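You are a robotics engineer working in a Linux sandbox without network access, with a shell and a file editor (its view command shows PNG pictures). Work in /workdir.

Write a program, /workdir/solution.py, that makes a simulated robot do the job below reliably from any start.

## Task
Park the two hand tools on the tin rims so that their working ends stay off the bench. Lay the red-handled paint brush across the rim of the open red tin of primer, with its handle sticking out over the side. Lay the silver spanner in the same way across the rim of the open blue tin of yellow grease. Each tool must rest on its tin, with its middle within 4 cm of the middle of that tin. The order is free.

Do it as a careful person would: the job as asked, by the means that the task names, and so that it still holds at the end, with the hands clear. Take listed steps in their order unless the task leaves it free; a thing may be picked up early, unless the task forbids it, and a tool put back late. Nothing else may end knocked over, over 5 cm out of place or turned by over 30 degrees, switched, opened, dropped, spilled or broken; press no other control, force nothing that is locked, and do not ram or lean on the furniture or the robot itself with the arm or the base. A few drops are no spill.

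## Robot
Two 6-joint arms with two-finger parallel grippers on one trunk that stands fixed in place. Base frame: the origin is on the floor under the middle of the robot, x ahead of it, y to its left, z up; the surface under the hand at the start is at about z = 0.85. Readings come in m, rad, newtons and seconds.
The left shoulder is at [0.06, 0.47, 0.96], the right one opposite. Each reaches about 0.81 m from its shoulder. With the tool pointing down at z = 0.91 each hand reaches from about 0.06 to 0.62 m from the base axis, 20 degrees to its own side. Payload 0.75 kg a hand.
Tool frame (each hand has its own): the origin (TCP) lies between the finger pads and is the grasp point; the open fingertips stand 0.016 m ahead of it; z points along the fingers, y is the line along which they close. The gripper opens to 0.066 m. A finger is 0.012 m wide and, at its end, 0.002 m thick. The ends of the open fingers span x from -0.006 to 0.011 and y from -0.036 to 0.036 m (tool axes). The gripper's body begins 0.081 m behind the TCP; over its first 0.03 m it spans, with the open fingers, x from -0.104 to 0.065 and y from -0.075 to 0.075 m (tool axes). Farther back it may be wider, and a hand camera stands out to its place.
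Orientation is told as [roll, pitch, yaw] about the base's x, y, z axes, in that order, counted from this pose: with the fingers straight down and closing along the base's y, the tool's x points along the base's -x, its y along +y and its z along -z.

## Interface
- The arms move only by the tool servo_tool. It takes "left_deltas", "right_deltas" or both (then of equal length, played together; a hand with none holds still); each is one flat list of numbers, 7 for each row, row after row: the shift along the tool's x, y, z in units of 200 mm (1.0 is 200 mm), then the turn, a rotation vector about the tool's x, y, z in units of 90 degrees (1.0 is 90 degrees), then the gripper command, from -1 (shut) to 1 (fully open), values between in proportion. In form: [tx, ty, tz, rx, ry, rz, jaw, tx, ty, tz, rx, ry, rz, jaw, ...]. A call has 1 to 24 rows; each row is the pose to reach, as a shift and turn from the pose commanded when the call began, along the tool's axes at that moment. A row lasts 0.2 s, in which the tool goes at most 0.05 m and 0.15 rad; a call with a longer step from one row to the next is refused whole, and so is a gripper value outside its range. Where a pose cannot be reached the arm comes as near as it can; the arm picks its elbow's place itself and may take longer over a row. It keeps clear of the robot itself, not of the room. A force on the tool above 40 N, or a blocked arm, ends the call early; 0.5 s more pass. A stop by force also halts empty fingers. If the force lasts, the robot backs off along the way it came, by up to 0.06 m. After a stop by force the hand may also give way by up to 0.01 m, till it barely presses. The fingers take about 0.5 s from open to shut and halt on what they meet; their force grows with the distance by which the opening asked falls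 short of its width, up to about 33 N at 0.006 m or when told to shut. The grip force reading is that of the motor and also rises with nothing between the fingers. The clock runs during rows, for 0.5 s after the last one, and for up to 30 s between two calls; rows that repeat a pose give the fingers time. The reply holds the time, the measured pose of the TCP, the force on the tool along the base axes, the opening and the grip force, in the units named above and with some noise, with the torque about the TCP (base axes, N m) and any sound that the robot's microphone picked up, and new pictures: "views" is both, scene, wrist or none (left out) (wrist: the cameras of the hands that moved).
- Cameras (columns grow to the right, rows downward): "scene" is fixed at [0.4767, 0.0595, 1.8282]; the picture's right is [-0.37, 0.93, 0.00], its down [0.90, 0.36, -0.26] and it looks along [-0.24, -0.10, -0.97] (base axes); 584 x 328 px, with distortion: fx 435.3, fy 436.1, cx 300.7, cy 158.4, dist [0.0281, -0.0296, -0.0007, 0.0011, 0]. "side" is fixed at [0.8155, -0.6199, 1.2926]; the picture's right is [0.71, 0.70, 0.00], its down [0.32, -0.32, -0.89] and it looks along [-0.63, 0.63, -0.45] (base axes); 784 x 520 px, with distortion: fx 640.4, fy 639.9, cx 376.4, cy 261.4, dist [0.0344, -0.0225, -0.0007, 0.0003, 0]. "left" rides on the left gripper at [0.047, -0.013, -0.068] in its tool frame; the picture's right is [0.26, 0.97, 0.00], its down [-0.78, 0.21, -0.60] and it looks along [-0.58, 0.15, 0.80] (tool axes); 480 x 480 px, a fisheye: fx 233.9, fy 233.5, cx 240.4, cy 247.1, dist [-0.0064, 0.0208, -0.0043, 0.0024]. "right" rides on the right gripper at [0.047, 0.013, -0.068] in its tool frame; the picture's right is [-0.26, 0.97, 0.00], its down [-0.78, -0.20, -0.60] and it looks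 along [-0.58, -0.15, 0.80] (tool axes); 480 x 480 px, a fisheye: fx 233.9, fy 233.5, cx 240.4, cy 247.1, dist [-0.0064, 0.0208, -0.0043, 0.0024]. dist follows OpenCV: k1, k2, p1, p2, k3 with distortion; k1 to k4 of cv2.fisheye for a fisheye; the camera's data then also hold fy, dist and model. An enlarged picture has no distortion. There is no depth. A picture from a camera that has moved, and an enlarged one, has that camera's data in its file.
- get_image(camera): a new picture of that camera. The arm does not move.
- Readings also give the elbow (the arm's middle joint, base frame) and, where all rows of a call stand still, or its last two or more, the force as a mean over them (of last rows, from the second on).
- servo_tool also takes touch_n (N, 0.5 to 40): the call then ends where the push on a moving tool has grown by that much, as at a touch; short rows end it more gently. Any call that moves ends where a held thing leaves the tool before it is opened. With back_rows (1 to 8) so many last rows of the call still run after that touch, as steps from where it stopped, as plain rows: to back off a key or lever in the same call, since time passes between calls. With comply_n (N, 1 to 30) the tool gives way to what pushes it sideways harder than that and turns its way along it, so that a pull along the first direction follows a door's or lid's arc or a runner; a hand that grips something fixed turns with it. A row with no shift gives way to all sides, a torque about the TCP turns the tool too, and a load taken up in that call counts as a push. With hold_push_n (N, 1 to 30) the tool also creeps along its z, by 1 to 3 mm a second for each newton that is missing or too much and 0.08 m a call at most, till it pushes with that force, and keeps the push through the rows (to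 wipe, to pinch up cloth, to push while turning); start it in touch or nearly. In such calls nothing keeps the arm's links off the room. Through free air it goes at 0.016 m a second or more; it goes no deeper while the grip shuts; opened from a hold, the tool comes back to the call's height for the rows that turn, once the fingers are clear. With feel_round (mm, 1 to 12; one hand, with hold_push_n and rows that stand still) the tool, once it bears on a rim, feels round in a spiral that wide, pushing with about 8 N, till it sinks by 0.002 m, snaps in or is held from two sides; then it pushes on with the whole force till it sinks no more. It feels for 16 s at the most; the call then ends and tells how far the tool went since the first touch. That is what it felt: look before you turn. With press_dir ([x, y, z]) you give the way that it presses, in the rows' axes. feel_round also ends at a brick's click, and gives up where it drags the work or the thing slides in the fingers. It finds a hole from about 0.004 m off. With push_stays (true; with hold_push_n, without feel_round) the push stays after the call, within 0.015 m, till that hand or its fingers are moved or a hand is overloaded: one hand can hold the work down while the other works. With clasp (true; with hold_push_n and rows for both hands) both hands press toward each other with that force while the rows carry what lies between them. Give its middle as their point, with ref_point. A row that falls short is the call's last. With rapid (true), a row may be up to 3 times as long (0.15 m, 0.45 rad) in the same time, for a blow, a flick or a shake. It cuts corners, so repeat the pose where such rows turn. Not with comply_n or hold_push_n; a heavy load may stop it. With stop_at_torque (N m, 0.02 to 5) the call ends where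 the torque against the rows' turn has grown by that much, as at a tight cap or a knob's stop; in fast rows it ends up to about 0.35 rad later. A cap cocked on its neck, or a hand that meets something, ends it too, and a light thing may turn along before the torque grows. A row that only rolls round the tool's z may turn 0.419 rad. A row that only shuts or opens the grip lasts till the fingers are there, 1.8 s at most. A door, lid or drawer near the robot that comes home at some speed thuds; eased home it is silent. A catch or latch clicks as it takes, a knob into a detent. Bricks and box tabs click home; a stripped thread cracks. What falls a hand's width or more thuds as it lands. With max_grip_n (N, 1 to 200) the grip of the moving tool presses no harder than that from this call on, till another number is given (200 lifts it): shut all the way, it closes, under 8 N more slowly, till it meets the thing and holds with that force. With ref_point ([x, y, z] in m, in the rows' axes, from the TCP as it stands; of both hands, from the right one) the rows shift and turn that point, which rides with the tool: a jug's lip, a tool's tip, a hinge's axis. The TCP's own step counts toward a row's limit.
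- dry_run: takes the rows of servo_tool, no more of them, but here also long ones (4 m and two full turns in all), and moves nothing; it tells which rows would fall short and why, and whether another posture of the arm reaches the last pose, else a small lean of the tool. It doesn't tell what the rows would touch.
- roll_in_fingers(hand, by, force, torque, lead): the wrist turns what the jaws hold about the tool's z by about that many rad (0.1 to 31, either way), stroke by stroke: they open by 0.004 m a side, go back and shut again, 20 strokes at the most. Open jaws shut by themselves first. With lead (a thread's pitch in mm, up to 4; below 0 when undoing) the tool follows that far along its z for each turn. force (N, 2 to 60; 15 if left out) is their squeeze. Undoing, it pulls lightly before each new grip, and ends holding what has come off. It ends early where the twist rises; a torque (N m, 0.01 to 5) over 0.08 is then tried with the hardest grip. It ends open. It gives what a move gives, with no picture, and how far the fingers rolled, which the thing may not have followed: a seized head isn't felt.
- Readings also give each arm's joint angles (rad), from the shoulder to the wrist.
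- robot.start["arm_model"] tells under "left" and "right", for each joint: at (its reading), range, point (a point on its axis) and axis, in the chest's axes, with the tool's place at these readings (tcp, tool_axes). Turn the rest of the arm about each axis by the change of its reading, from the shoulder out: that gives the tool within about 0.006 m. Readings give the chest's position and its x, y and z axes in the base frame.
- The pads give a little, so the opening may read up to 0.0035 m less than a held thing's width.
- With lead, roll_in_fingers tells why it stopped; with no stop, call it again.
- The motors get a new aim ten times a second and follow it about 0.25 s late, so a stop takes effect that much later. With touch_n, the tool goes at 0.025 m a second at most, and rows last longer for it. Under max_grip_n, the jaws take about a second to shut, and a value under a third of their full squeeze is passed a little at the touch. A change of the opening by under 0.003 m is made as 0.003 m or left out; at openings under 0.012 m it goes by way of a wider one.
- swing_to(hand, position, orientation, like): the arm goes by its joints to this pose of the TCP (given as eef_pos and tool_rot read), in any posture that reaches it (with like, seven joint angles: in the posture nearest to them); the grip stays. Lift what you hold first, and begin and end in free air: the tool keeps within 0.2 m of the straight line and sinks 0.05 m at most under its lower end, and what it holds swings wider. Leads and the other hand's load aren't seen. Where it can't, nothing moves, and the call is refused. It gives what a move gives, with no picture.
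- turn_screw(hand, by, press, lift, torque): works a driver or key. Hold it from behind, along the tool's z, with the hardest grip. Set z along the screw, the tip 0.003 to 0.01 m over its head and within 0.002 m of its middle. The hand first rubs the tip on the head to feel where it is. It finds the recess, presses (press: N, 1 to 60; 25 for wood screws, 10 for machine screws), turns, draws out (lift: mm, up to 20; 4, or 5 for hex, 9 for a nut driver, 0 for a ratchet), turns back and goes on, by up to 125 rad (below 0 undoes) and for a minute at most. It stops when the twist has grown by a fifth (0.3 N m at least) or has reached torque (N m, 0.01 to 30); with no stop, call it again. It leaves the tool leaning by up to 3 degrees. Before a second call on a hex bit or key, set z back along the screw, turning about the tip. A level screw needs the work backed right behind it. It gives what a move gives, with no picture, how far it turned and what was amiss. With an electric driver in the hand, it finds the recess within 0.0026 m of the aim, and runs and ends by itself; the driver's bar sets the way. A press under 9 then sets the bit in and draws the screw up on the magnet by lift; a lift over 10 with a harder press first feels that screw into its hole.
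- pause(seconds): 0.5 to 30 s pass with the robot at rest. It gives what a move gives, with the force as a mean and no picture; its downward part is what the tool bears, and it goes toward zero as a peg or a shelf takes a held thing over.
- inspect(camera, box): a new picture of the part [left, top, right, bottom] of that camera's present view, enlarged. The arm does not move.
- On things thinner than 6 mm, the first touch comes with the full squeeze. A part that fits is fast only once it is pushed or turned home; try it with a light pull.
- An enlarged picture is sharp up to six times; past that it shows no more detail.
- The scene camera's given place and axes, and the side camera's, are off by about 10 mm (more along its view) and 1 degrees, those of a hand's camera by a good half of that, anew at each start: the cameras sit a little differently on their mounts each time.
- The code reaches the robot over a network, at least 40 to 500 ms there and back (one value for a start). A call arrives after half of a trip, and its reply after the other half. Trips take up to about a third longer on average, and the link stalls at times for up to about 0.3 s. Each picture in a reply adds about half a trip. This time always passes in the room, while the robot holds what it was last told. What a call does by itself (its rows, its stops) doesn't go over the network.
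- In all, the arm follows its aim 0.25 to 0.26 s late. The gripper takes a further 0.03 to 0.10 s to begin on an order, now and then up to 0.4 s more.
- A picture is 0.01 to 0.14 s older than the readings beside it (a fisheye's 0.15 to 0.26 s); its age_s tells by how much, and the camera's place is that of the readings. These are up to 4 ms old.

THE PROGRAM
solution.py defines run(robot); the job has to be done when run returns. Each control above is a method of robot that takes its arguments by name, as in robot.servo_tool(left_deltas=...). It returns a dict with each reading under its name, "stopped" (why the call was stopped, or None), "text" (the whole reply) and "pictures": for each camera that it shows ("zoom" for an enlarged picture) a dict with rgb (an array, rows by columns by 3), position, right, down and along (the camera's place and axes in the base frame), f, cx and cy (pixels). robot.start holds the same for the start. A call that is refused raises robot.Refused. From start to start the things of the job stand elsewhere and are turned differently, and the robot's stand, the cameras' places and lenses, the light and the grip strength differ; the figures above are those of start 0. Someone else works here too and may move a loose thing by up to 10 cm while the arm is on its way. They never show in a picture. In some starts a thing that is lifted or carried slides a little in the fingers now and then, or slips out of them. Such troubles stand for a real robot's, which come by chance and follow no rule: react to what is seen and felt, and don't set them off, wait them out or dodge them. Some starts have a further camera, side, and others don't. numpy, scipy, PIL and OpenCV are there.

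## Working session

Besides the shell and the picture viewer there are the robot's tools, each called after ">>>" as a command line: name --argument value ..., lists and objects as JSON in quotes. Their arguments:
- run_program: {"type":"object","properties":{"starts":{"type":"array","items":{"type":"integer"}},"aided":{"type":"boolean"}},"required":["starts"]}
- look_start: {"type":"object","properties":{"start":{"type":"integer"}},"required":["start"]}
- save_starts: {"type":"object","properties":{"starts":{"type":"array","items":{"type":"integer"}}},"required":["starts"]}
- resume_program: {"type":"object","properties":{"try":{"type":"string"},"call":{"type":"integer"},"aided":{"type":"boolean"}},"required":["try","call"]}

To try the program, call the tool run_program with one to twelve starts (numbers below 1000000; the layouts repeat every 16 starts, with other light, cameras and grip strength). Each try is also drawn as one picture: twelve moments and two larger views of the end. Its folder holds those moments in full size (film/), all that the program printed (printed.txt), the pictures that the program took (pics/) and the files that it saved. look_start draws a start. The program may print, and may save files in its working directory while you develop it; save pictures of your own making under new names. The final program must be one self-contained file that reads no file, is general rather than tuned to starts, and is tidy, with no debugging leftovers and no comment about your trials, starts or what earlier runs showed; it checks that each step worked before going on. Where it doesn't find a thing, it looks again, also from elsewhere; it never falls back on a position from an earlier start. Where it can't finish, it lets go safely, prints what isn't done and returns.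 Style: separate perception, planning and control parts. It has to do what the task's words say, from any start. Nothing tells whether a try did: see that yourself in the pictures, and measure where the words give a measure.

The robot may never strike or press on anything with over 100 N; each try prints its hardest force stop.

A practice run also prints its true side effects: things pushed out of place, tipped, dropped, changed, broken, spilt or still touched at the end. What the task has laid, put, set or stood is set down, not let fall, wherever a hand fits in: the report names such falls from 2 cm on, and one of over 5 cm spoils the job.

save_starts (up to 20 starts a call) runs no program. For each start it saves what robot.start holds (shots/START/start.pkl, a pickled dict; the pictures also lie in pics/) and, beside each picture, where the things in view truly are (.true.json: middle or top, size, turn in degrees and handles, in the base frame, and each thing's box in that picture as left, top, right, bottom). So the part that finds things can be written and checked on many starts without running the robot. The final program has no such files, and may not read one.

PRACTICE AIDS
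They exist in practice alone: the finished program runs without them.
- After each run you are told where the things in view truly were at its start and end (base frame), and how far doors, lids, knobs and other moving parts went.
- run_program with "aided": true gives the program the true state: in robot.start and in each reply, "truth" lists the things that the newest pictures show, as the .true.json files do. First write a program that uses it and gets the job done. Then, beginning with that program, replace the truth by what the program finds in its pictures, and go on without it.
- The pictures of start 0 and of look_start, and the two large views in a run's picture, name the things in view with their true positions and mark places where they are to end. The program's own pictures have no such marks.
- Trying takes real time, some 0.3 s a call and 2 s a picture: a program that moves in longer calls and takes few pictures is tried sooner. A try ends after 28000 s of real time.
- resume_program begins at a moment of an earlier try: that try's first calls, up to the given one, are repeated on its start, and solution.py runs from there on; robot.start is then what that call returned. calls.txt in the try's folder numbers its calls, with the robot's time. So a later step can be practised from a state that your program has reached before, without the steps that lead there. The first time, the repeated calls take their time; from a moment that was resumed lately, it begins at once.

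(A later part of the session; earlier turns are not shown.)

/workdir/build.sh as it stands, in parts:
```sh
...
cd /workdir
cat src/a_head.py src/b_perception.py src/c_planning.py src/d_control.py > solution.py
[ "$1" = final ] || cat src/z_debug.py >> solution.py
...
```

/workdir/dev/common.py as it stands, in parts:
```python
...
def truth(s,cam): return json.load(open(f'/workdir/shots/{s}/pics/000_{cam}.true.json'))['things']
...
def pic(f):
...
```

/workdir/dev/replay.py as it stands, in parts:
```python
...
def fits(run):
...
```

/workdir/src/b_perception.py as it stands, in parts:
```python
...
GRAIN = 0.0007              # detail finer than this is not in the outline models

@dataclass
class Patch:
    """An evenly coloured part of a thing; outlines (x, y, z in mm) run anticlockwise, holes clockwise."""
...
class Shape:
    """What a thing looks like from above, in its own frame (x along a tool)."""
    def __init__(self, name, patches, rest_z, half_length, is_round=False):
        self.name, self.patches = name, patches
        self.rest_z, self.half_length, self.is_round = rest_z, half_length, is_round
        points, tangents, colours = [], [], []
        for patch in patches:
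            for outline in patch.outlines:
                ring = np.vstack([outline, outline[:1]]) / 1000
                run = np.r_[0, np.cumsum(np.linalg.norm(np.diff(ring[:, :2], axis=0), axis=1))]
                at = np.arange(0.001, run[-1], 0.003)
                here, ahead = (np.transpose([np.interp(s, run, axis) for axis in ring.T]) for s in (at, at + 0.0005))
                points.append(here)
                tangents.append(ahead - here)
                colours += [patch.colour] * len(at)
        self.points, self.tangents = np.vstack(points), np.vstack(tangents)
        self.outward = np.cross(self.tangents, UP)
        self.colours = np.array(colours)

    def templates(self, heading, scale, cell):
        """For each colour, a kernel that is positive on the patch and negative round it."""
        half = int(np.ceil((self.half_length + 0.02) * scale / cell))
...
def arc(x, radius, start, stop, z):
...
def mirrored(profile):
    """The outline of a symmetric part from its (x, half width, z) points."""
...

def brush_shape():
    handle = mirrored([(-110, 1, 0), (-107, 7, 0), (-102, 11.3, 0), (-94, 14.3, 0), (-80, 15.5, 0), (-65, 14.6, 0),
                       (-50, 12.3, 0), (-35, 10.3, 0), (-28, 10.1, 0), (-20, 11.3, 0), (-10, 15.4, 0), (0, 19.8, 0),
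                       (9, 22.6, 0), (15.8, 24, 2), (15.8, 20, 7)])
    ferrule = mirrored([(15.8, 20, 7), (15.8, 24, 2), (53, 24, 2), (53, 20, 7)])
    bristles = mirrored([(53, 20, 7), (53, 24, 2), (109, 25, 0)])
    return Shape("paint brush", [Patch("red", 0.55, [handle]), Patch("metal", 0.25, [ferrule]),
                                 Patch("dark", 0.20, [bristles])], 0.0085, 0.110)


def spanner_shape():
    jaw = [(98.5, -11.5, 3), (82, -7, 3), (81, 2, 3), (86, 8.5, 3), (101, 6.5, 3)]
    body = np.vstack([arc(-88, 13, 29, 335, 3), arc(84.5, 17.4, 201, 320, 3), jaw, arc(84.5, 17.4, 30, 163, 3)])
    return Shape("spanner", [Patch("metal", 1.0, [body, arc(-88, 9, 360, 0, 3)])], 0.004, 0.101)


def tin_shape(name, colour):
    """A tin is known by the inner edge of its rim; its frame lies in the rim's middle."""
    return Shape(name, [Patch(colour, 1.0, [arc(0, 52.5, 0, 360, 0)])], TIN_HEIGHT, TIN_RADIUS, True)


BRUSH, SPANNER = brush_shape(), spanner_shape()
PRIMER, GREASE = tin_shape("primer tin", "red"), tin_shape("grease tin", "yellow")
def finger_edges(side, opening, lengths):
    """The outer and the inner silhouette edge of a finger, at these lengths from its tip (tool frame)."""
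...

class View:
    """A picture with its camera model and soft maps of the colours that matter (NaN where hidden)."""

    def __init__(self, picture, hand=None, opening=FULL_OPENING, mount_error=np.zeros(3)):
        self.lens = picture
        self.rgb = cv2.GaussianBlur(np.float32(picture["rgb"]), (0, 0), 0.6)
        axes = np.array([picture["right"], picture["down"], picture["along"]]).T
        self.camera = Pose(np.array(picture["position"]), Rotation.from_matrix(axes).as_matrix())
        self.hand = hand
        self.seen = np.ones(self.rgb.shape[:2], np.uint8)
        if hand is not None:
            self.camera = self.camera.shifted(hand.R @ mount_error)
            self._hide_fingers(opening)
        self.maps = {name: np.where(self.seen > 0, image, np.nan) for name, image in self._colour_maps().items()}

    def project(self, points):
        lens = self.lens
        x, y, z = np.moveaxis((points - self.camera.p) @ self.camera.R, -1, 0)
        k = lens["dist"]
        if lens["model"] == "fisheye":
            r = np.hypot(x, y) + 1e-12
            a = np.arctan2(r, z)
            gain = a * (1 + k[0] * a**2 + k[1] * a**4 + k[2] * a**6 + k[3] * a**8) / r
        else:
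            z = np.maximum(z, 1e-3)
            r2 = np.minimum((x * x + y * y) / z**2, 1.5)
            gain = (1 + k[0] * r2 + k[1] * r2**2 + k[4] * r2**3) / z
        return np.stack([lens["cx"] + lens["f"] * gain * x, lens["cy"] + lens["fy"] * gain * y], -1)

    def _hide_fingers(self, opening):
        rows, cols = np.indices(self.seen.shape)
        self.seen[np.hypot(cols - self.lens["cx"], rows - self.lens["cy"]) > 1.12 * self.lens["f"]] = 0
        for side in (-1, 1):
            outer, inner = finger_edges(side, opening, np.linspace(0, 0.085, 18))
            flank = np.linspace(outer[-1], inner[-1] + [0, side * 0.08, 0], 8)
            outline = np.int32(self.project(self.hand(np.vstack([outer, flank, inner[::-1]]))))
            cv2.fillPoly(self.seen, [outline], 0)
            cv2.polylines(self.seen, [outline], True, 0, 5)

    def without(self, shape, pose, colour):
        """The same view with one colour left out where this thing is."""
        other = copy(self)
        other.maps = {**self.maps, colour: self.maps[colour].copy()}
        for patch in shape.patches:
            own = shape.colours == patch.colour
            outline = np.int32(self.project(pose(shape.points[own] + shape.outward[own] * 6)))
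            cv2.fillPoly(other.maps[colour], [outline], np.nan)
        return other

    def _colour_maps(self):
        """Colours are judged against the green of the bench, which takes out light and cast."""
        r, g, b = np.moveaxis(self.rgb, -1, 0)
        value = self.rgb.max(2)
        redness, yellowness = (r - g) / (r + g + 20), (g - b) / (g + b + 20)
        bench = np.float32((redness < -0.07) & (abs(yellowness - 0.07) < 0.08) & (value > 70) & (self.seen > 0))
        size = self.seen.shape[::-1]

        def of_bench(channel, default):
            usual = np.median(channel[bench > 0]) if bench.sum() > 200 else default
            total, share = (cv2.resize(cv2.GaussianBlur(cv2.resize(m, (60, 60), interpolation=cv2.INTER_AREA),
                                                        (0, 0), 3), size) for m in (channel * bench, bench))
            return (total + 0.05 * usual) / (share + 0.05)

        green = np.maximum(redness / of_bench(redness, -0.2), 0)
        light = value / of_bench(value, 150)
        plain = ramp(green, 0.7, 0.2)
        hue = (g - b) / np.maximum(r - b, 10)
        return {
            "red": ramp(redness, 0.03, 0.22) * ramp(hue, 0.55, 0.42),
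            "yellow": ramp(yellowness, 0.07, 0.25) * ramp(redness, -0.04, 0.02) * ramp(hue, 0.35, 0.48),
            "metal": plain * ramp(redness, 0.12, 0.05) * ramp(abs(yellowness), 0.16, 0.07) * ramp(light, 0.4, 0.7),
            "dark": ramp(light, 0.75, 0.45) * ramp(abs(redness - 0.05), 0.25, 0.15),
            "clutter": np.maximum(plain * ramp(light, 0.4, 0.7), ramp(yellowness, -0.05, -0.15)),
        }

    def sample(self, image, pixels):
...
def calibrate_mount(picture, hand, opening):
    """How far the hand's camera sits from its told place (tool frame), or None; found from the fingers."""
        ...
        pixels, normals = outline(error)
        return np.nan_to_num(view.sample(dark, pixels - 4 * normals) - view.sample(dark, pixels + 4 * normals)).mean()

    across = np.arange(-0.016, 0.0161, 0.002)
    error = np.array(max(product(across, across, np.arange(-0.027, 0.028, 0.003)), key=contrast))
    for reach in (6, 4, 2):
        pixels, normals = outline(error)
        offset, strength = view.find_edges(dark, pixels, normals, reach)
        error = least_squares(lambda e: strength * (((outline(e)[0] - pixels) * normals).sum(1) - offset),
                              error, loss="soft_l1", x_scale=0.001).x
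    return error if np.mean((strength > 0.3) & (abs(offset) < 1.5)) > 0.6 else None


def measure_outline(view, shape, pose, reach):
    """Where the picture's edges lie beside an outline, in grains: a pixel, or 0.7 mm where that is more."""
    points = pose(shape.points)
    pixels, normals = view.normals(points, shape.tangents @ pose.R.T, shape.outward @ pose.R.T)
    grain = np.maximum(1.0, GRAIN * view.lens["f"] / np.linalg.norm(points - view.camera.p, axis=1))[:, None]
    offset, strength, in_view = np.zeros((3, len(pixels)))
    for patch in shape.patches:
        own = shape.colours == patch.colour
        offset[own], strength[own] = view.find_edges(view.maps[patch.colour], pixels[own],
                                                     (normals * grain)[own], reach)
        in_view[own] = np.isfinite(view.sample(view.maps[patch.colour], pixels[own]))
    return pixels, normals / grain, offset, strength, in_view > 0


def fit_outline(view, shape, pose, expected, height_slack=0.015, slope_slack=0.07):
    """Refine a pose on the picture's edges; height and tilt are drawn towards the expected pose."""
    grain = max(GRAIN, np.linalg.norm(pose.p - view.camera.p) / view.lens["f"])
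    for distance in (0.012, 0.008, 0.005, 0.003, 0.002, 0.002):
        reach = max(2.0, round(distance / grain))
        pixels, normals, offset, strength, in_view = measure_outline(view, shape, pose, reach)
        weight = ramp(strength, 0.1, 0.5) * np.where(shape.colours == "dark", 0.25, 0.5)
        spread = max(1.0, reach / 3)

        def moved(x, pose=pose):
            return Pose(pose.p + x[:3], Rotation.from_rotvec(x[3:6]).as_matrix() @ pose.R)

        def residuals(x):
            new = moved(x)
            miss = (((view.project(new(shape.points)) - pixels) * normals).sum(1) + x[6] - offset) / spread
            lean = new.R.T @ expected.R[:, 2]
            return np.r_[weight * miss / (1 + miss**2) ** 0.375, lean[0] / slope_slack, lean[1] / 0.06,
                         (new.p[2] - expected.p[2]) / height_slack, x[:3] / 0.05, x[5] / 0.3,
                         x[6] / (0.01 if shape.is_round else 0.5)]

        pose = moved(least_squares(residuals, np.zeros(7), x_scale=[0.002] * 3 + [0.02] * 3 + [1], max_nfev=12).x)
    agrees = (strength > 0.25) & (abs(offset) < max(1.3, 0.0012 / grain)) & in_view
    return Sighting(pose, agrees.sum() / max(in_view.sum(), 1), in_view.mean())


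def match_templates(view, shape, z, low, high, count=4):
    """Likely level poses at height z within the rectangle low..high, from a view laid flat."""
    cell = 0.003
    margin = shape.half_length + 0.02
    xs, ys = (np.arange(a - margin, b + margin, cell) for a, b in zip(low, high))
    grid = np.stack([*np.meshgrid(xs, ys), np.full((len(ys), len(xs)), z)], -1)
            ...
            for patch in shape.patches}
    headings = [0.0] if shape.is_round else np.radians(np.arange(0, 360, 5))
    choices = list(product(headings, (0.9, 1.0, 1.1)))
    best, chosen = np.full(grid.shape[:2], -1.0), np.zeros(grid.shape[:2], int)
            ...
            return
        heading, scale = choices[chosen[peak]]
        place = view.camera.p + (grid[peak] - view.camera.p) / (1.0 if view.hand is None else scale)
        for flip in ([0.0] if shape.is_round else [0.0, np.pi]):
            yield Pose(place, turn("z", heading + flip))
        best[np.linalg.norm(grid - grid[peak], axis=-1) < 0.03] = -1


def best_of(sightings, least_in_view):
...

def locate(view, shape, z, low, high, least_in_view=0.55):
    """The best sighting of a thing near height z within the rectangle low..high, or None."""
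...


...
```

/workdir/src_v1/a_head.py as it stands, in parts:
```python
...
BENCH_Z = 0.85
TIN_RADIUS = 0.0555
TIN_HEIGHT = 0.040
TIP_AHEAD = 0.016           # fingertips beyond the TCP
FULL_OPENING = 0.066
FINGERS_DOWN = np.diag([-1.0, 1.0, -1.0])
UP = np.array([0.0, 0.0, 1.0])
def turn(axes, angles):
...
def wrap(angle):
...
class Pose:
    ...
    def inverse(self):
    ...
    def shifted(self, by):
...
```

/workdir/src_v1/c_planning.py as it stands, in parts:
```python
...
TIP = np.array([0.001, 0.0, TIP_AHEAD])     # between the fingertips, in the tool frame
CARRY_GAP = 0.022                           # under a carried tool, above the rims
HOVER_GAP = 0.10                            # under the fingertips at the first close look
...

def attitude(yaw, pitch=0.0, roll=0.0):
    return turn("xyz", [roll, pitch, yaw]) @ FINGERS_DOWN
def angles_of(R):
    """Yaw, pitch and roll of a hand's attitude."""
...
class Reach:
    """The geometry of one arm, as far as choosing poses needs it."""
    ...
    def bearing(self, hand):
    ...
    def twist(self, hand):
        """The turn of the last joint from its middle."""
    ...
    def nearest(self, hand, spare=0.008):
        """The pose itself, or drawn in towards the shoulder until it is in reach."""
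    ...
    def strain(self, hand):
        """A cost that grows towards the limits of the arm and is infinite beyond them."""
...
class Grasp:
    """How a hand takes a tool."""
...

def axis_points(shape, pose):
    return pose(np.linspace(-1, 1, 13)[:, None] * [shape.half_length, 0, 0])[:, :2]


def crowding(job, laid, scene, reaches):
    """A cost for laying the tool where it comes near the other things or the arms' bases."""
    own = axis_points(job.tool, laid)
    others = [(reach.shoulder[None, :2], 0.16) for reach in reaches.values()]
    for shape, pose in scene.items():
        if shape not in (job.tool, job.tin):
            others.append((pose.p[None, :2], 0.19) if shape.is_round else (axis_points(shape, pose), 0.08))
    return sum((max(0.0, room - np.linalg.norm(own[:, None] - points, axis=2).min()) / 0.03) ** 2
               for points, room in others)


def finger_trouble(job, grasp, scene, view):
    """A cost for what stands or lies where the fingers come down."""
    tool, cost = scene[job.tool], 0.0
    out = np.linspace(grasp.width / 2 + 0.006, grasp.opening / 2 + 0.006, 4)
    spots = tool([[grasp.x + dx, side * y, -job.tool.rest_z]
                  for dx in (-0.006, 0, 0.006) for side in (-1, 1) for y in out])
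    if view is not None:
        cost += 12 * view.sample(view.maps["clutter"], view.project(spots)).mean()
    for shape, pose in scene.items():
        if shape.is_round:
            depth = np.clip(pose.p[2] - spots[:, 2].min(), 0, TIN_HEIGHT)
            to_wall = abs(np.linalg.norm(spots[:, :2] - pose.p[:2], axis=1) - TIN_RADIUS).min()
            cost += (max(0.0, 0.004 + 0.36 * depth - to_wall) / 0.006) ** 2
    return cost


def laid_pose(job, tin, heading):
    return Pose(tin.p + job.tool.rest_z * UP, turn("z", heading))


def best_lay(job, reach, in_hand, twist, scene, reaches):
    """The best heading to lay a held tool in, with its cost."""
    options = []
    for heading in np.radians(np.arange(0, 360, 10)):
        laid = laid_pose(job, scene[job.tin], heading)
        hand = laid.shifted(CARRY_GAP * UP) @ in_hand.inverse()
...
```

```bash
cd /workdir && python3 - <<'E'
s=open('src/a_head.py').read()
s=s.replace("TIN_HEIGHT = 0.040\n","TIN_HEIGHT = 0.040\nRIM_Z = BENCH_Z + TIN_HEIGHT\n")
s=s.replace('''@dataclass
class Pose:''','''def apart(a, b):
    """Distance as seen from above."""
    return np.linalg.norm((a - b)[..., :2], axis=-1)


@dataclass
class Pose:''')
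open('src/a_head.py','w').write(s)

s=open('src/b_perception.py').read()
a=s.index('def brush_shape'); b=s.index('def tin_shape')
s=s[:a]+'''def brush_shape():
    grip = [(-110, 1), (-107, 7.5), (-102, 12), (-94, 14), (-80, 15.4), (-65, 14.8), (-50, 12.3), (-35, 10.2),
            (-28, 10.1), (-20, 11.4), (-10, 15.9), (0, 20), (9, 22.4)]
    handle = mirrored([(x, half, 0) for x, half in grip] + [(18, 23.6, 4), (18, 19.6, 6)])
    ferrule = mirrored([(18, 19.6, 6), (18, 24.3, 4), (55, 24.3, 4), (55, 20.3, 7.5)])
    bristles = mirrored([(55, 20.3, 7.5), (55, 24.7, 2), (110, 26.7, 0)])
    return Shape("paint brush", [Patch("red", 0.55, [handle]), Patch("metal", 0.25, [ferrule]),
                                 Patch("dark", 0.20, [bristles])], 0.0085, 0.110)


def spanner_shape():
    jaw = [(x, y, 3.5) for x, y in ((98.6, -7.3), (83.4, -7.1), (82, 5.5), (86.2, 8), (99.4, 12))]
    shank = np.array([(-76, -7, 2), (68, -7, 2)])
    body = np.vstack([arc(-87.7, 13.2, 32, 339, 4.5), shank, arc(85, 18, 204, 320, 3.5), jaw,
                      arc(85, 18, 45, 160, 3.5), shank[::-1] * [1, -1, 1]])
    return Shape("spanner", [Patch("metal", 1.0, [body, arc(-87.7, 8, 360, 0, 4.5)])], 0.004, 0.101)


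'''+s[b:]
s=s.replace('''        self.colours = np.array(colours)
''','''        self.colours = np.array(colours)
        self.half_width = abs(self.points[:, 1]).max()
        self.colour = patches[0].colour
''')
s=s.replace('''class View:''','''def camera_pose(picture):
    axes = np.array([picture["right"], picture["down"], picture["along"]]).T
    return Pose(np.array(picture["position"]), Rotation.from_matrix(axes).as_matrix())


class View:''')
s=s.replace('''        axes = np.array([picture["right"], picture["down"], picture["along"]]).T
        self.camera = Pose(np.array(picture["position"]), Rotation.from_matrix(axes).as_matrix())
        self.hand''','''        self.camera = camera_pose(picture)
        self.hand''')
s=s.replace('''"""A picture with its camera model and''','''"""A hand camera's picture with its lens model and''')
a=s.index('    def project'); b=s.index('    def _hide_fingers')
s=s[:a]+'''    def project(self, points):
        lens, k = self.lens, self.lens["dist"]
        x, y, z = np.moveaxis((points - self.camera.p) @ self.camera.R, -1, 0)
        r = np.hypot(x, y) + 1e-12
        a = np.minimum(np.arctan2(r, z), 1.7)
        gain = a * (1 + k[0] * a**2 + k[1] * a**4 + k[2] * a**6 + k[3] * a**8) / r
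        return np.stack([lens["cx"] + lens["f"] * gain * x, lens["cy"] + lens["fy"] * gain * y], -1)

'''+s[b:]
a=s.index('    def without'); b=s.index('    def _colour_maps')
s=s[:a]+'''    def without(self, shape, pose, colour):
        """The same view with one colour left out where this thing is."""
        covered = np.zeros_like(self.seen)
        for patch, drop in product(shape.patches, (0, shape.rest_z / 2, shape.rest_z)):
            own = shape.colours == patch.colour
            outline = pose(shape.points[own] + shape.outward[own] * 6 - drop * UP)
            cv2.fillPoly(covered, [np.int32(self.project(outline))], 1)
        other = copy(self)
        other.maps = {**self.maps, colour: np.where(covered > 0, np.nan, self.maps[colour])}
        return other

'''+s[b:]
s=s.replace('''        error = least_squares(lambda e: strength * (((outline(e)[0] - pixels) * normals).sum(1) - offset),
                              error, loss="soft_l1", x_scale=0.001).x
''','''        error += least_squares(lambda e: strength * (((outline(error + e)[0] - pixels) * normals).sum(1) - offset),
                               np.zeros(3), loss="soft_l1", x_scale=0.001).x
''')
s=s.replace("def fit_outline(view, shape, pose, expected, height_slack=0.015, slope_slack=0.07):","def fit_outline(view, shape, pose, expected, height_slack=0.015):")
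s=s.replace("lean[0] / slope_slack, lean[1] / 0.06,","lean[:2] / 0.06,")
s=s.replace('''"""Where the picture's edges lie beside an outline, in grains: a pixel, or 0.7 mm where that is more."""''','''"""Where the picture's edges lie beside an outline, counted in pixels or, where that is more, in GRAIN."""''')
s=s.replace("product(headings, (0.9, 1.0, 1.1))","product(headings, (0.9, 1.0, 1.1, 1.2))").replace("np.radians(np.arange(0, 360, 5))","np.radians(np.arange(0, 360, 6))")
s=s.replace("/ (1.0 if view.hand is None else scale)","/ scale")
s=s.replace("best[np.linalg.norm(grid - grid[peak], axis=-1) < 0.03] = -1","best[apart(grid, grid[peak]) < 0.03] = -1")
a=s.index('def locate')
s=s[:a]+'''def ways_to_rest(shape, pose, tins):
    """How a thing found about here may lie: on the bench, across a rim or leaning on one."""
    ways = [(BENCH_Z, 0.0)]
    for tin in tins:
        along, across, _ = pose.inverse()(tin.p)
        if abs(across) < TIN_RADIUS + 0.02 and abs(along) < TIN_RADIUS + 0.03:
            ways.append((tin.p[2], 0.0))
        if abs(across) < TIN_RADIUS + 0.02 and 0.03 < abs(along) < TIN_RADIUS + shape.half_length:
            ways.append((tin.p[2] - 0.012, 0.28 * np.sign(along)))
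    return [Pose(np.r_[pose.p[:2], z + shape.rest_z], pose.R @ turn("y", -slope)) for z, slope in ways]


def locate(view, shape, centre, span, tins=(), least_in_view=0.5):
    """The best sighting of a thing within span (x, y) of a place, or None."""
    starts = match_templates(view, shape, BENCH_Z + shape.rest_z, centre[:2] - span, centre[:2] + span)
    return best_of([fit_outline(view, shape, Pose(pose.p, way.R), way)
                    for pose in starts for way in ways_to_rest(shape, pose, tins)], least_in_view)


def follow(view, shape, last, least_in_view=0.25, height_slack=0.015):
    """Find a thing again close to where it was last seen, or None."""
    direct = best_of([fit_outline(view, shape, last, last, height_slack)], least_in_view)
    if direct and direct.support > 0.8:
        return direct
    starts = [Pose(pose.p, turn("z", pose.heading - last.heading) @ last.R) for pose in
              match_templates(view, shape, last.p[2], last.p[:2] - 0.05, last.p[:2] + 0.05, count=2)]
    return best_of([fit_outline(view, shape, pose, last, height_slack) for pose in [last, *starts]], least_in_view)


def view_for(shape, view, scene):
    """The view without what would be taken for this thing's edge, or hides it."""
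    for other, pose in scene.items():
        if shape.is_round and not other.is_round or (shape, other) == (BRUSH, PRIMER):
            view = view.without(other, pose, shape.colour)
    return view


def find_things(view):
    """The poses of those tins and tools that a view of the bench shows."""
    centre, span = np.array([0.40, view.camera.p[1] / 2]), np.array([0.25, 0.52])
    found = {}
    for shape in (PRIMER, GREASE, BRUSH, SPANNER):
        tins = [pose for other, pose in found.items() if other.is_round and not shape.is_round]
        seen = locate(view_for(shape, view, found), shape, centre, span, tins)
        if seen:
            found[shape] = seen.pose
    return found


'''
open('src/b_perception.py','w').write(s)

s=open('src/c_planning.py').read()
a=s.index('CARRY_GAP ='); b=s.index('def attitude')
s=s[:a]+'''CARRY_GAP = 0.028                           # under a carried tool, above what it passes
HOVER_GAP = 0.10                            # under the fingertips at the first close look
BODY = np.array(list(product((-0.104, -0.06, -0.02, 0.02, 0.065), (-0.075, -0.025, 0.025, 0.075), [-0.081])))


@dataclass(frozen=True)
class Job:
    tool: Shape
    tin: Shape
    holds: tuple        # places to pinch: (x along the tool, its width there, cost)


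JOBS = (Job(BRUSH, PRIMER, ((-0.030, 0.021, 0.0), (-0.045, 0.024, 1.5), (0.034, 0.048, 4.0))),
        Job(SPANNER, GREASE, ((0.003, 0.013, 0.0), (0.020, 0.013, 0.7), (-0.015, 0.013, 0.7),
                              (0.036, 0.013, 2.0), (-0.032, 0.013, 2.0))))


'''+s[b:]
a=s.index('def axis_points')
s=s[:a]+'''def axis_points(shape, pose):
    """Middles of the discs that make up a thing, as seen from above."""
    if shape.is_round:
        return pose.p[None]
    return pose(np.linspace(-1, 1, 13)[:, None] * [shape.half_length - 0.01, 0, 0])


def clearance(points, shape, pose):
    """The least room that points have beside a thing as they come down to these places."""
    middles = axis_points(shape, pose)
    depth = middles[:, 2] + (0 if shape.is_round else shape.rest_z) - points[:, None, 2]
    room = apart(points[:, None], middles) - (TIN_RADIUS if shape.is_round else shape.half_width)
    if shape.is_round:
        room = np.where(depth < 0.010, abs(room), room)
    return np.hypot(np.maximum(room, 0), np.minimum(depth, 0)).min() + min(0.0, np.where(depth > 0, room, 0).min())


def hand_trouble(job, grasp, scene, view):
    """A cost for what stands or lies where the fingers and the gripper's body come down."""
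    hand = grasp.hand(job.tool, scene[job.tool])
    points = [BODY]
    for side in (-1, 1):
        outer, inner = finger_edges(side, grasp.opening, np.linspace(0, 0.05, 6))
        points += [outer, inner, np.c_[inner[:, 0], outer[:, 1:]], np.c_[outer[:, 0], inner[:, 1:]]]
    points = hand(np.vstack(points))
    cost = sum((max(0.0, 0.009 - clearance(points, shape, pose)) / 0.005) ** 2
               for shape, pose in scene.items() if shape is not job.tool)
    if view is not None:
        out = np.linspace(grasp.width / 2 + 0.006, grasp.opening / 2 + 0.006, 4)
        spots = scene[job.tool]([[grasp.x + dx, side * y, -job.tool.rest_z]
                                 for dx, side, y in product((-0.006, 0, 0.006), (-1, 1), out)])
        cost += 8 * np.nan_to_num(view.sample(view.maps["clutter"], view.project(spots))).mean()
    return cost


def crowding(job, laid, others, reaches):
    """A cost for laying the tool where it comes near other things or the arms' bases."""
    own = axis_points(job.tool, laid)
    wanted = [(reach.shoulder[None], 0.16) for reach in reaches.values()]
    wanted += [(axis_points(shape, pose), 0.12 if shape.is_round else 0.08) for shape, pose in others.items()]
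    return sum((max(0.0, room - apart(own[:, None], points).min()) / 0.02) ** 2 for points, room in wanted)


def tilt_cost(R):
    tilt = np.arccos(np.clip(-R[2, 2], -1, 1))
    return 1.5 * tilt + 8 * tilt**2 if tilt < 0.7 else np.inf


def cost_to_lay(job, laid, in_hand, twist, reach, others, reaches):
    hand = laid.shifted(CARRY_GAP * UP) @ in_hand.inverse()
    cost = reach.strain(hand)
    if np.isfinite(cost):
        cost += 0.25 * abs(reach.twist(hand) - twist) + crowding(job, laid, others, reaches)
    return cost


def laid_pose(job, tin, heading, in_hand):
    """The tool across the rim, shifted a little so that the fingers open inside the tin."""
    hold = in_hand.inverse()(TIP)[0]
    shift = -np.sign(hold) * np.clip(abs(hold) - 0.024, 0, 0.012)
    middle = Pose(tin.p, tin.R @ turn("z", heading - tin.heading))
    return Pose(middle([shift, 0, job.tool.rest_z]), middle.R)


def best_lay(job, in_hand, twist, reach, scene, reaches):
    """The cost of the best heading to lay a held tool on its tin, and that heading."""
    others = {shape: pose for shape, pose in scene.items() if shape not in (job.tool, job.tin)}
    return min((cost_to_lay(job, laid_pose(job, scene[job.tin], heading, in_hand), in_hand, twist, reach, others,
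                            reaches), heading) for heading in np.radians(np.arange(0, 360, 10)))


def best_spot(job, in_hand, twist, reach, scene, reaches, near):
    """A free place on the bench for a held tool, as close to a given point as may be."""
    others = {shape: pose for shape, pose in scene.items() if shape is not job.tool}
    spots = [Pose(np.array([x, y, BENCH_Z + job.tool.rest_z]), turn("z", heading)) for x, y, heading in
             product((0.35, 0.38), np.arange(-0.48, 0.49, 0.02), np.radians(np.arange(0, 360, 20)))]
    return min(spots, key=lambda spot: 25 * apart(spot.p, near)
               + cost_to_lay(job, spot, in_hand, twist, reach, others, reaches))


def plan_grasp(job, scene, reaches, view=None, sides=("left", "right")):
    """The cheapest grasp, if possible one from which the same hand can go on to the tin; or None."""
    tool, options = scene[job.tool], []
    for side, (x, width, cost), play, flip, pitch, roll in product(
            sides, job.holds, (0.022, 0.013), (0.0, np.pi), np.radians([0, -12, 12, -22, 22, -32, 32]),
            np.radians([0, -9, 9])):
        grasp = Grasp(side, x, width, min(width + play, FULL_OPENING), flip, pitch, roll)
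        hand = grasp.hand(job.tool, tool, 0.04)
        cost += reaches[side].strain(hand) + (tilt_cost(hand.R) + tilt_cost(tool.R.T @ hand.R)) / 2
        cost += 15 * abs(roll) + 150 * (0.022 - play)
        if view is not None:
            cost += 0.4 * Rotation.from_matrix(view.hand.R.T @ hand.R).magnitude()
        options.append((cost, grasp, hand))
    best, chosen = np.inf, None
    for cost, grasp, hand in sorted(options, key=lambda option: option[0]):
        if cost >= best:
            break
        cost += hand_trouble(job, grasp, scene, view)
        if cost < best:
            reach, in_hand = reaches[grasp.side], grasp.hand(job.tool, tool).inverse() @ tool
            cost += min(best_lay(job, in_hand, reach.twist(hand), reach, scene, reaches)[0], 15.0)
        if cost < best:
            best, chosen = cost, grasp
    return chosen


def carry_height(job, start, goal, scene):
    """How high the underside of a tool has to be on its way from start to goal."""
    path = np.linspace(start, goal, 12)[:, None]
    passed = [2 * shape.rest_z for shape, pose in scene.items() if not shape.is_round and shape is not job.tool
              and apart(path, axis_points(shape, pose)).min() < job.tool.half_length + 0.04]
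    return RIM_Z + max(passed, default=0.0) + CARRY_GAP


def height_over_rim(job, tool, tin):
    return tin.R[:, 2] @ (tool.p - tin.p) - job.tool.rest_z


def is_parked(job, scene):
    tool, tin = scene.get(job.tool), scene.get(job.tin)
    return (tool is not None and tin is not None and apart(tool.p, tin.p) < 0.027
            and abs(height_over_rim(job, tool, tin)) < 0.022 and abs(tool.slope) < 0.2)


'''
open('src/c_planning.py','w').write(s)
E
cat > src/d_control.py <<'E'
# ------------------------------------------------------------------- control

ATTEMPTS = 8
LOOKOUTS = ((0.30, 0.24, 1.15, 0.0), (0.30, 0.40, 1.10, 0.5), (0.34, 0.13, 1.08, -0.5), (0.22, 0.30, 1.06, 0.0))


class Setback(Exception):
    """A step did not turn out as planned."""


@dataclass
class Load:
    """The tool that a hand holds."""
    job: Job
    in_hand: Pose
    taken_from: np.ndarray


class Arm:
    """One arm: it keeps the commanded pose, the latest readings and its camera's calibration."""

    def __init__(self, robot, side):
        self.robot, self.side = robot, side
        self.outward = 1 if side == "left" else -1
        self.reach = Reach(robot.start["arm_model"][side], np.array(robot.start["chest position"]))
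        self.jaw, self.load = 1.0, None
        self._read(robot.start)
        self.commanded = self.pose
        picture = robot.start["pictures"][side]
        self.hand_from_camera = camera_pose(picture).inverse() @ self.pose
        self.mount_errors = []
        self._calibrate(picture)

    @property
    def tip(self):
        return self.pose(TIP)

    def _read(self, reply):
        self.pose = Pose(np.array(reply[f"{self.side}_eef_pos"]), attitude(*reply[f"{self.side}_tool_rot"][::-1]))
        self.width = reply[f"{self.side}_width"]

    def _play(self, poses):
        origin = self.commanded.inverse()
        rows = []
        for pose in poses:
            step = origin @ pose
            rows += [*(step.p / 0.2), *(Rotation.from_matrix(step.R).as_rotvec() / (np.pi / 2)), self.jaw]
        try:
            reply = self.robot.servo_tool(**{f"{self.side}_deltas": [float(value) for value in rows]})
        except self.robot.Refused as refusal:
            raise Setback(f"the {self.side} arm refused a move: {refusal}") from refusal
        self._read(reply)
        self.commanded = self.pose if reply["stopped"] else poses[-1]
        if self.load and self.width < 0.007:
            name, self.load = self.load.job.tool.name, None
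            raise Setback(f"the {name} slipped out of the fingers")
        if reply["stopped"]:
            raise Setback(f"the {self.side} arm was stopped: {reply['stopped']}")

    def move(self, goal, step=0.035, turn_step=0.13):
        """Command a straight move, turning the way round that the last joint allows."""
        start, goal = self.commanded, self.reach.nearest(goal)
        first, last = angles_of(start.R), angles_of(goal.R)
        first[0], last[0] = (self.reach.bearing(pose) + self.reach.twist(pose) for pose in (start, goal))
        if abs(wrap(last[0] - first[0])) < 0.35:
            last[0] = first[0] + wrap(last[0] - first[0])
        count = int(max(np.linalg.norm(goal.p - start.p) / step, np.linalg.norm(last - first) / turn_step)) + 1
        poses = [Pose(start.p + share * (goal.p - start.p), attitude(*(first + share * (last - first))))
                 for share in np.arange(1, count + 1) / count] + [goal]
        for index in range(0, len(poses), 22):
            self._play(poses[index:index + 22])

    def steer(self, goal, step=0.02):
        """Move by what the readings lack of the goal, which takes out the arm's sag and friction."""
        self.move(Pose(self.commanded.p + goal.p - self.pose.p, goal.R), step, 0.1)

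    def rise(self, by):
        """Go straight up until the readings show that much more height."""
        top = self.pose.p[2] + by
        for _ in range(3):
            lack = top - self.pose.p[2]
            if lack < 0.004:
                break
            self.move(self.commanded.shifted((lack + 0.003) * UP), 0.015)

    def feel_down(self, most):
        """Sink in short steps until the hand stalls on something, or by this much at most."""
        heights, under_way = [self.pose.p[2]] * 2, False
        for _ in range(int(most / 0.003) + 8):
            self.move(self.commanded.shifted(-0.003 * UP))
            heights.append(self.pose.p[2])
            progress = heights[-3] - heights[-1]
            if progress < 0.0018 and (under_way or self.pose.p[2] - self.commanded.p[2] > 0.016):
                break
            if heights[0] - heights[-1] >= most:
                break
            under_way = under_way or progress > 0.0045

    def ease_off(self):
        """Take the push off what the hand has touched; friction keeps it in its place."""
        self.move(self.commanded.shifted(0.005 * UP))

    def grip(self, opening):
        self.jaw = float(np.clip(2 * opening / FULL_OPENING - 1, -1, 1))
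        self._play([self.commanded] * 3)

    def _calibrate(self, picture):
        error = calibrate_mount(picture, self.pose, self.width)
        if error is not None:
            self.mount_errors.append(error)

    def look(self):
        picture = self.robot.get_image(camera=self.side)["pictures"][self.side]
        self.pose = camera_pose(picture) @ self.hand_from_camera
        if len(self.mount_errors) < 3 and self.width > 0.06:
            self._calibrate(picture)
        error = np.median(self.mount_errors, axis=0) if self.mount_errors else np.zeros(3)
        return View(picture, self.pose, self.width, error)

    def go_to_lookout(self, x, y, z, yaw):
        self.move(Pose(np.array([x, self.outward * y, z]), attitude(self.outward * yaw, -0.26)))

    def stand_aside(self):
        self.move(Pose(np.array([0.30, self.outward * 0.42, 1.12]), attitude(0.0)))


class Worker:
    """Both arms and what is known of the bench: scene maps each thing to its last seen pose."""

    def __init__(self, robot):
        self.arms = {side: Arm(robot, side) for side in ("left", "right")}
        self.reaches = {side: arm.reach for side, arm in self.arms.items()}
        self.scene = {}

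    def survey(self):
        """Look over the bench, from further places while something is missing."""
        finds = []
        for lookout in LOOKOUTS:
            for arm in self.arms.values():
                arm.go_to_lookout(*lookout)
            finds += [(arm.pose.p, find_things(arm.look())) for arm in self.arms.values()]
            self.scene = merge_finds(finds)
            if len(self.scene) == 2 * len(JOBS):
                break

    def sight_tin(self, view, tin):
        """Find a tin again in a close view; True if it is there."""
        seen = follow(view_for(tin, view, self.scene), tin, self.scene[tin], 0.2)
        if seen:
            self.scene[tin] = seen.pose
        return seen is not None

    def sight_tool(self, arm, job, height_slack=0.015):
        """Look at a lying tool, and at the tins near it."""
        view = arm.look()
        for shape, pose in self.scene.items():
            if shape.is_round and apart(pose.p, self.scene[job.tool].p) < 0.19:
                self.sight_tin(view, shape)
        seen = follow(view_for(job.tool, view, self.scene), job.tool, self.scene[job.tool], 0.25, height_slack)
        if seen is None:
            raise Setback(f"the {job.tool.name} is no longer where it was")
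        self.scene[job.tool] = seen.pose
        return view

    def sight_load(self, arm, over_tin=False):
        """Measure how the tool sits in the fingers and, if asked, where its tin is; False if that isn't seen."""
        view, load, job = arm.look(), arm.load, arm.load.job
        self.scene[job.tool] = arm.pose @ load.in_hand
        found = not over_tin or self.sight_tin(view, job.tin)
        if not found:
            seen = locate(view_for(job.tin, view, self.scene), job.tin, self.scene[job.tin].p, 0.14, (), 0.25)
            if seen:
                self.scene[job.tin], found = seen.pose, True
        seen = follow(view_for(job.tool, view, self.scene), job.tool, self.scene[job.tool], 0.2, 0.004)
        if seen and is_between_fingers(job.tool, arm.pose.inverse() @ seen.pose):
            self.scene[job.tool], load.in_hand = seen.pose, arm.pose.inverse() @ seen.pose
        return found

    def line_up(self, job):
        """Hover over the tool until a close look bears out the planned grasp."""
        grasp = plan_grasp(job, self.scene, self.reaches)
        if grasp is None:
            raise Setback(f"the {job.tool.name} is out of reach")
        arm = self.arms[grasp.side]
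        for other in self.arms.values():
            if other is not arm:
                other.stand_aside()
        for _ in range(3):
            hover = grasp.hand(job.tool, self.scene[job.tool], HOVER_GAP)
            arm.move(hover.shifted(max(0.0, BENCH_Z + HOVER_GAP - hover(TIP)[2]) * UP))
            view = self.sight_tool(arm, job)
            grasp = plan_grasp(job, self.scene, self.reaches, view, [arm.side])
            if grasp is None:
                raise Setback(f"the {job.tool.name} is out of the {arm.side} arm's reach")
            goal = grasp.hand(job.tool, self.scene[job.tool])
            if apart(goal(TIP), arm.tip) < 0.035 and Rotation.from_matrix(goal.R.T @ hover.R).magnitude() < 0.15:
                break
        return arm, grasp

    def reach_down(self, arm, job, grasp):
        """Bring the open fingers down on both sides of the tool, looking at each stage."""
        def look():
            before = self.scene[job.tool]
            self.sight_tool(arm, job, 0.006)
            now = self.scene[job.tool]
            if apart(now([grasp.x, 0, 0]), before([grasp.x, 0, 0])) > 0.013 or abs(wrap(now.heading - before.heading)) > 0.15:
                raise Setback(f"the {job.tool.name} has moved")
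            return now.inverse()(arm.tip) - [grasp.x, 0, -job.tool.rest_z]

        arm.grip(grasp.opening)
        arm.move(grasp.hand(job.tool, self.scene[job.tool], 0.07))
        look()
        for gap in (0.04, 0.027, 0.024, 0.023):
            arm.steer(grasp.hand(job.tool, self.scene[job.tool], gap))
            along, across, above = look()
            if above < 0.034 and abs(across) < 0.003 and abs(along) < 0.005:
                break
        else:
            if abs(across) > (grasp.opening - grasp.width) / 2:
                raise Setback(f"the fingers do not line up with the {job.tool.name}")
        goal = grasp.hand(job.tool, self.scene[job.tool], 0.012)
        arm.steer(goal, 0.008)
        arm.feel_down(arm.pose.p[2] - goal.p[2] + 0.012 + 0.005)
        along, across, above = look()
        if abs(across) > grasp.opening / 2 - 0.003 or abs(along) > 0.015 or above > job.tool.rest_z + 0.005:
            raise Setback(f"the fingers are not round the {job.tool.name}")
        arm.ease_off()

    def take(self, arm, job, grasp):
        arm.grip(0.0)
        if not 0.007 < arm.width < grasp.width + 0.008:
            arm.grip(grasp.opening)
            raise Setback(f"the fingers did not get hold of the {job.tool.name}")
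        tool = self.scene[job.tool]
        centred = tool.shifted(tool.R[:, 1] * tool.inverse()(arm.tip)[1])
        arm.load = Load(job, arm.pose.inverse() @ centred, tool.p)
        self.sight_load(arm)

    def lift(self, arm, goal):
        """Raise the load until all of it clears what lies on the way to a place; returns that height."""
        job = arm.load.job
        height = carry_height(job, arm.tip, goal, self.scene)
        for _ in range(3):
            lack = height - underside(job.tool, arm.pose @ arm.load.in_hand)
            if lack < 0.008:
                break
            arm.rise(lack)
            self.sight_load(arm)
        return height

    def carry(self, arm, laid):
        """Lift the load and bring it over the pose that it is to lie in."""
        height = self.lift(arm, laid.p) + arm.load.job.tool.rest_z + 0.004
        arm.move(laid.shifted((height - laid.p[2]) * UP) @ arm.load.in_hand.inverse(), 0.02, 0.1)

    def bring_over_tin(self, arm):
        """Carry the load to its tin, wherever that now is; returns the heading to lay it in."""
        load, job = arm.load, arm.load.job
        for _ in range(3):
            cost, heading = best_lay(job, load.in_hand, arm.reach.twist(arm.pose), arm.reach, self.scene, self.reaches)
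            if not np.isfinite(cost):
                raise Setback(f"the {job.tin.name} is out of the {arm.side} arm's reach")
            self.carry(arm, laid_pose(job, self.scene[job.tin], heading, load.in_hand))
            if not self.sight_load(arm, over_tin=True):
                self.search_tin(arm)
            elif apart(self.scene[job.tool].p, self.scene[job.tin].p) < 0.04:
                return heading
        raise Setback(f"the {job.tool.name} did not get over the {job.tin.name}")

    def search_tin(self, arm):
        """Look where the fingers and the load have hidden the bench."""
        job, over = arm.load.job, arm.commanded
        for offset in ([-0.11, 0, 0], [-0.05, 0.09, 0], [-0.05, -0.09, 0]):
            arm.move(over.shifted(over.R @ offset * [1, 1, 0] + 0.03 * UP), 0.02)
            if self.sight_load(arm, over_tin=True):
                return
        del self.scene[job.tin]
        raise Setback(f"the {job.tin.name} is no longer where it was")

    def lower_onto_tin(self, arm, heading):
        """Lower the load until the rim bears it; False if it is not on the middle of the tin."""
        load, job = arm.load, arm.load.job

        def laid():
            return laid_pose(job, self.scene[job.tin], heading, load.in_hand)

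        def miss():
            return apart(self.scene[job.tool].p, laid().p) if self.sight_load(arm, over_tin=True) else np.inf

        def gap():
            return height_over_rim(job, self.scene[job.tool], self.scene[job.tin])

        for height in (0.022, 0.016, 0.015):
            arm.steer(laid().shifted(height * UP) @ load.in_hand.inverse())
            off = miss()
            if off > 0.03:
                return False
            if off < 0.007 and gap() < 0.024:
                break
        arm.feel_down(gap() + 0.008)
        return miss() < 0.013 and gap() < 0.012

    def release(self, arm):
        arm.ease_off()
        arm.load = None
        arm.grip(arm.width + 0.024)
        arm.rise(0.07)
        arm.grip(FULL_OPENING)

    def park(self, job):
        arm, grasp = self.line_up(job)
        if is_parked(job, self.scene):
            return
        self.reach_down(arm, job, grasp)
        self.take(arm, job, grasp)
        for _ in range(3):
            if self.lower_onto_tin(arm, self.bring_over_tin(arm)):
                self.release(arm)
                return
        raise Setback(f"the {job.tool.name} did not come to rest on the middle of the {job.tin.name}")

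    def set_aside(self, arm):
        """Lay the load on the bench: near its tin, for the other hand, or else where it came from."""
        load, job = arm.load, arm.load.job
        near = self.scene[job.tin].p if job.tin in self.scene else load.taken_from
        spot = best_spot(job, load.in_hand, arm.reach.twist(arm.pose), arm.reach, self.scene, self.reaches, near)
        self.carry(arm, spot)
        self.sight_load(arm)
        arm.steer(spot.shifted(0.025 * UP) @ load.in_hand.inverse(), 0.01)
        arm.feel_down(0.045)
        self.release(arm)

    def recover(self):
        """Empty both hands without letting anything fall, and raise them clear of the bench."""
        for arm in self.arms.values():
            for _ in range(3):
                try:
                    if arm.load:
                        self.set_aside(arm)
                    arm.rise(RIM_Z + 0.07 - arm.tip[2])
                    if arm.jaw < 1:
                        arm.grip(FULL_OPENING)
                    break
                except Setback as setback:
                    print(f"While clearing the hands: {setback}.")


def run(robot):
    worker = Worker(robot)
    tried = dict.fromkeys(JOBS, 0)
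    for _ in range(ATTEMPTS * len(JOBS) + 1):
        try:
            worker.survey()
            to_do = [job for job in JOBS if job.tool in worker.scene and job.tin in worker.scene
                     and not is_parked(job, worker.scene) and tried[job] < ATTEMPTS]
            if not to_do:
                for arm in worker.arms.values():
                    arm.stand_aside()
                break
            job = min(to_do, key=tried.get)
            tried[job] += 1
            worker.park(job)
        except Setback as setback:
            print(f"Setback: {setback}.")
            worker.recover()
    for job in JOBS:
        if is_parked(job, worker.scene):
            off = apart(worker.scene[job.tool].p, worker.scene[job.tin].p)
            print(f"The {job.tool.name} rests on the {job.tin.name}, {1000 * off:.0f} mm from its middle.")
        else:
            print(f"Not done: the {job.tool.name} is not seen resting on the {job.tin.name}.")
E
python3 - <<'E'
s=open('/workdir/src/c_planning.py').read()
s=s.replace('''def height_over_rim''','''def underside(shape, pose):
    return pose.p[2] - abs(pose.R[2, 0]) * shape.half_length - shape.rest_z


def is_between_fingers(shape, in_hand):
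    along, across, above = in_hand.inverse()(TIP)
    return abs(along) < shape.half_length and abs(across) < 0.007 and abs(above + shape.rest_z) < 0.015


def merge_finds(finds):
    """One scene from (camera place, things found) pairs: a tool and its tin from one close view, if there is one."""
    scene = {}
    for job in JOBS:
        def merit(find):
            place, found = find
            own = [found[shape].p for shape in (job.tool, job.tin) if shape in found]
            return len(own), -sum(apart(place, point) for point in own)

        for _, found in sorted(finds, key=merit):
            scene.update({shape: found[shape] for shape in (job.tool, job.tin) if shape in found})
    return scene


def height_over_rim''')
open('/workdir/src/c_planning.py','w').write(s)
E
cat > src/z_debug.py <<'E'


# ---- dev only
import pickle, time, traceback, builtins
np.set_printoptions(precision=1, suppress=True, linewidth=220)
_OUT=None
def _dbg(*a):
    builtins.print(*a,file=_OUT,flush=True)
def print(*a):
    _dbg('>>>',*a);builtins.print('#%d'%_P.n,*a)
_NAMES={'paint brush':'paint brush','spanner':'seventeen millimetre spanner','primer tin':'open primer tin','grease tin':'open grease tin'}
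class _Proxy:
    def __init__(s,robot):
        s._r=robot;s.start=robot.start;s.Refused=robot.Refused;s.n=0;s.log=[];s.truth={};s.fits=[]
        s._note('start',{},robot.start)
    def _note(s,name,kw,r):
        for t in r.get('truth',[]) or []: s.truth[t['name']]=t
        for c,p in r.get('pictures',{}).items(): p['tag']='%03d_%s'%(s.n,c)
        s.log.append((s.n,name,kw,{k:v for k,v in r.items() if k not in('pictures','text')}))
    def __getattr__(s,name):
        def call(**kw):
            r=getattr(s._r,name)(**kw);s.n+=1;s._note(name,kw,r);return r
        return call
_P=None
_play0=Arm._play
def _play(self,poses):
    try: _play0(self,poses)
    finally:
        r=_P.log[-1][3];g=poses[-1]
        if 'time' in r: _dbg(' #%d t%.0f %s n%d cmd'%(_P.n,r['time'],self.side[0],len(poses)),g.p*1000,np.degrees(angles_of(g.R)).round().astype(int),'lag',(self.pose.p-g.p)*1000,'F',np.array(r[self.side+'_ft_force']).round().astype(int),'w%.1f'%(self.width*1000),'g%.0f'%r[self.side+'_gripper_force'],r['stopped'] or '',r.get('sound',''))
Arm._play=_play
def _report(kind,view,shape,s,dt):
    t=_P.truth.get(_NAMES[shape.name]);line='   %s %s %s: '%(view.lens.get('tag'),kind[:3],shape.name[-7:])
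    _P.fits.append((view.lens.get('tag'),shape.name,None if s is None else (s.pose.p,s.pose.R,s.support,s.in_view),view.camera.p,None if view.hand is None else (view.hand.p,view.hand.R),t))
    if s is None: line+='none'
    else:
        line+='p %s h%.0f sl%.1f s%.2f v%.2f'%((s.pose.p*1000).round().astype(int),np.degrees(s.pose.heading),np.degrees(s.pose.slope),s.support,s.in_view)
        if kind=='follow':
            line+=' tip@%s'%((s.pose.inverse()(view.hand(TIP))+[0,0,0 if shape.is_round else shape.rest_z])*1000)
            if not shape.is_round: line+=' rel%.0f'%np.degrees((view.hand.inverse()@s.pose).slope)
    if t: line+=' | true %s y%.0f t%.0f'%((np.array(t['centre'])*1000).round().astype(int),t['yaw'],t.get('tilt',0))
    _dbg(line,'%.1fs'%dt if dt>1.5 else '')
def _wrap(name):
    f=globals()[name]
    def g(view,shape,*a,**k):
        t0=time.process_time();s=f(view,shape,*a,**k);_report(name,view,shape,s,time.process_time()-t0);return s
    globals()[name]=g
for _n in('locate','follow'): _wrap(_n)
def _show(name):
    f=globals()[name]
    def g(*a,**k):
        t0=time.process_time();s=f(*a,**k);o=s
        if isinstance(s,np.ndarray): o=s*1000
        if isinstance(s,Grasp): o='%s x%.0f open%.0f flip%.0f pitch%.0f roll%.0f'%(s.side,s.x*1000,s.opening*1000,*np.degrees([s.flip,s.pitch,s.roll]))
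        if isinstance(s,Pose): o='%s h%.0f'%(s.p*1000,np.degrees(s.heading))
        _dbg('   ',name,o,'%.1fs'%(time.process_time()-t0));return s
    globals()[name]=g
_show('plan_grasp');_show('calibrate_mount');_show('best_spot')
def _step(cls,name):
    f=getattr(cls,name)
    def g(self,*a,**k):
        _dbg('--',name);r=f(self,*a,**k)
        if name=='lower_onto_tin': _dbg('-- ->',r)
        return r
    setattr(cls,name,g)
for _n in('survey','line_up','reach_down','take','bring_over_tin','search_tin','lower_onto_tin','release','set_aside'): _step(Worker,_n)
_step(Arm,'feel_down')
_run=run
def run(robot):
    global _P,_OUT
    _OUT=open('dbg.txt','w')
    _P=_Proxy(robot)
    try: _run(_P)
    finally:
        pickle.dump((_P.log,_P.fits),open('log.pkl','wb'))
E
./build.sh && cat > dev/t_find.py <<'E'
import sys,time; sys.path.insert(0,'/workdir/dev')
from replay import *
for run in sys.argv[1:]:
    run='/workdir/runs/'+run
    log,F=pickle.load(open(f'{run}/log.pkl','rb'))
    files=sorted(f[:-4] for f in glob.glob(f'{run}/pics/*.png') if '/000_' not in f)
    calls=[n for n,name,kw,r in log if name=='get_image'];fileof=dict(zip(calls,files));last=log[0][3];err={};T={}
    for tag,name,s,camp,h,t in F: err[tag[4:]]=Pose(*h).R.T@(camp-pic(fileof[int(tag[:3])])['position'])
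    for n,name,kw,r in log:
        for t in r.get('truth') or []: T[t['name']]=t
        if name!='get_image': last=r;continue
        side=kw['camera'];R,p=hand(last,side)
        if p[2]<1.03: continue
        v=View(pic(fileof[n]),Pose(p,R),last[side+'_width'],err[side]);t0=time.time()
        got=[];loc=locate
        def spy(view,shape,*a,**k):
            s=loc(view,shape,*a,**k);got.append((shape,s));return s
        locate=spy;f=find_things(v);locate=loc
        print(run[-8:],n,side,' | '.join(sh.name[-7:]+(' -' if s is None else ' %s h%.0f sl%.0f s%.2f v%.2f'%((s.pose.p*1000).round().astype(int),np.degrees(s.pose.heading),np.degrees(s.pose.slope),s.support,s.in_view)) for sh,s in got),[bool(is_parked(j,f)) for j in JOBS],'%.1fs'%(time.time()-t0),flush=True)
E
python3 dev/t_find.py 004_start0 004_start6 004_start15 004_start1
```

```text
4_start0 3 left  [False, False] 6.1s
4_start0 4 right  [False, False] 6.1s
4_start0 102 left  [True, True] 6.6s
4_start0 104 right  [False, True] 6.3s
4_start6 3 left  [False, False] 5.7s
4_start6 4 right  [False, False] 6.0s
4_start6 104 left  [True, False] 7.0s
4_start6 106 right  [False, True] 5.8s
_start15 3 left  [False, False] 6.2s
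_start15 4 right  [False, False] 6.0s
_start15 101 left  [True, False] 7.6s
_start15 103 right  [False, False] 6.1s
4_start1 3 left  [False, False] 5.8s
4_start1 4 right  [False, False] 6.1s
4_start1 63 left  [False, False] 6.0s
4_start1 65 right  [False, False] 6.1s
```

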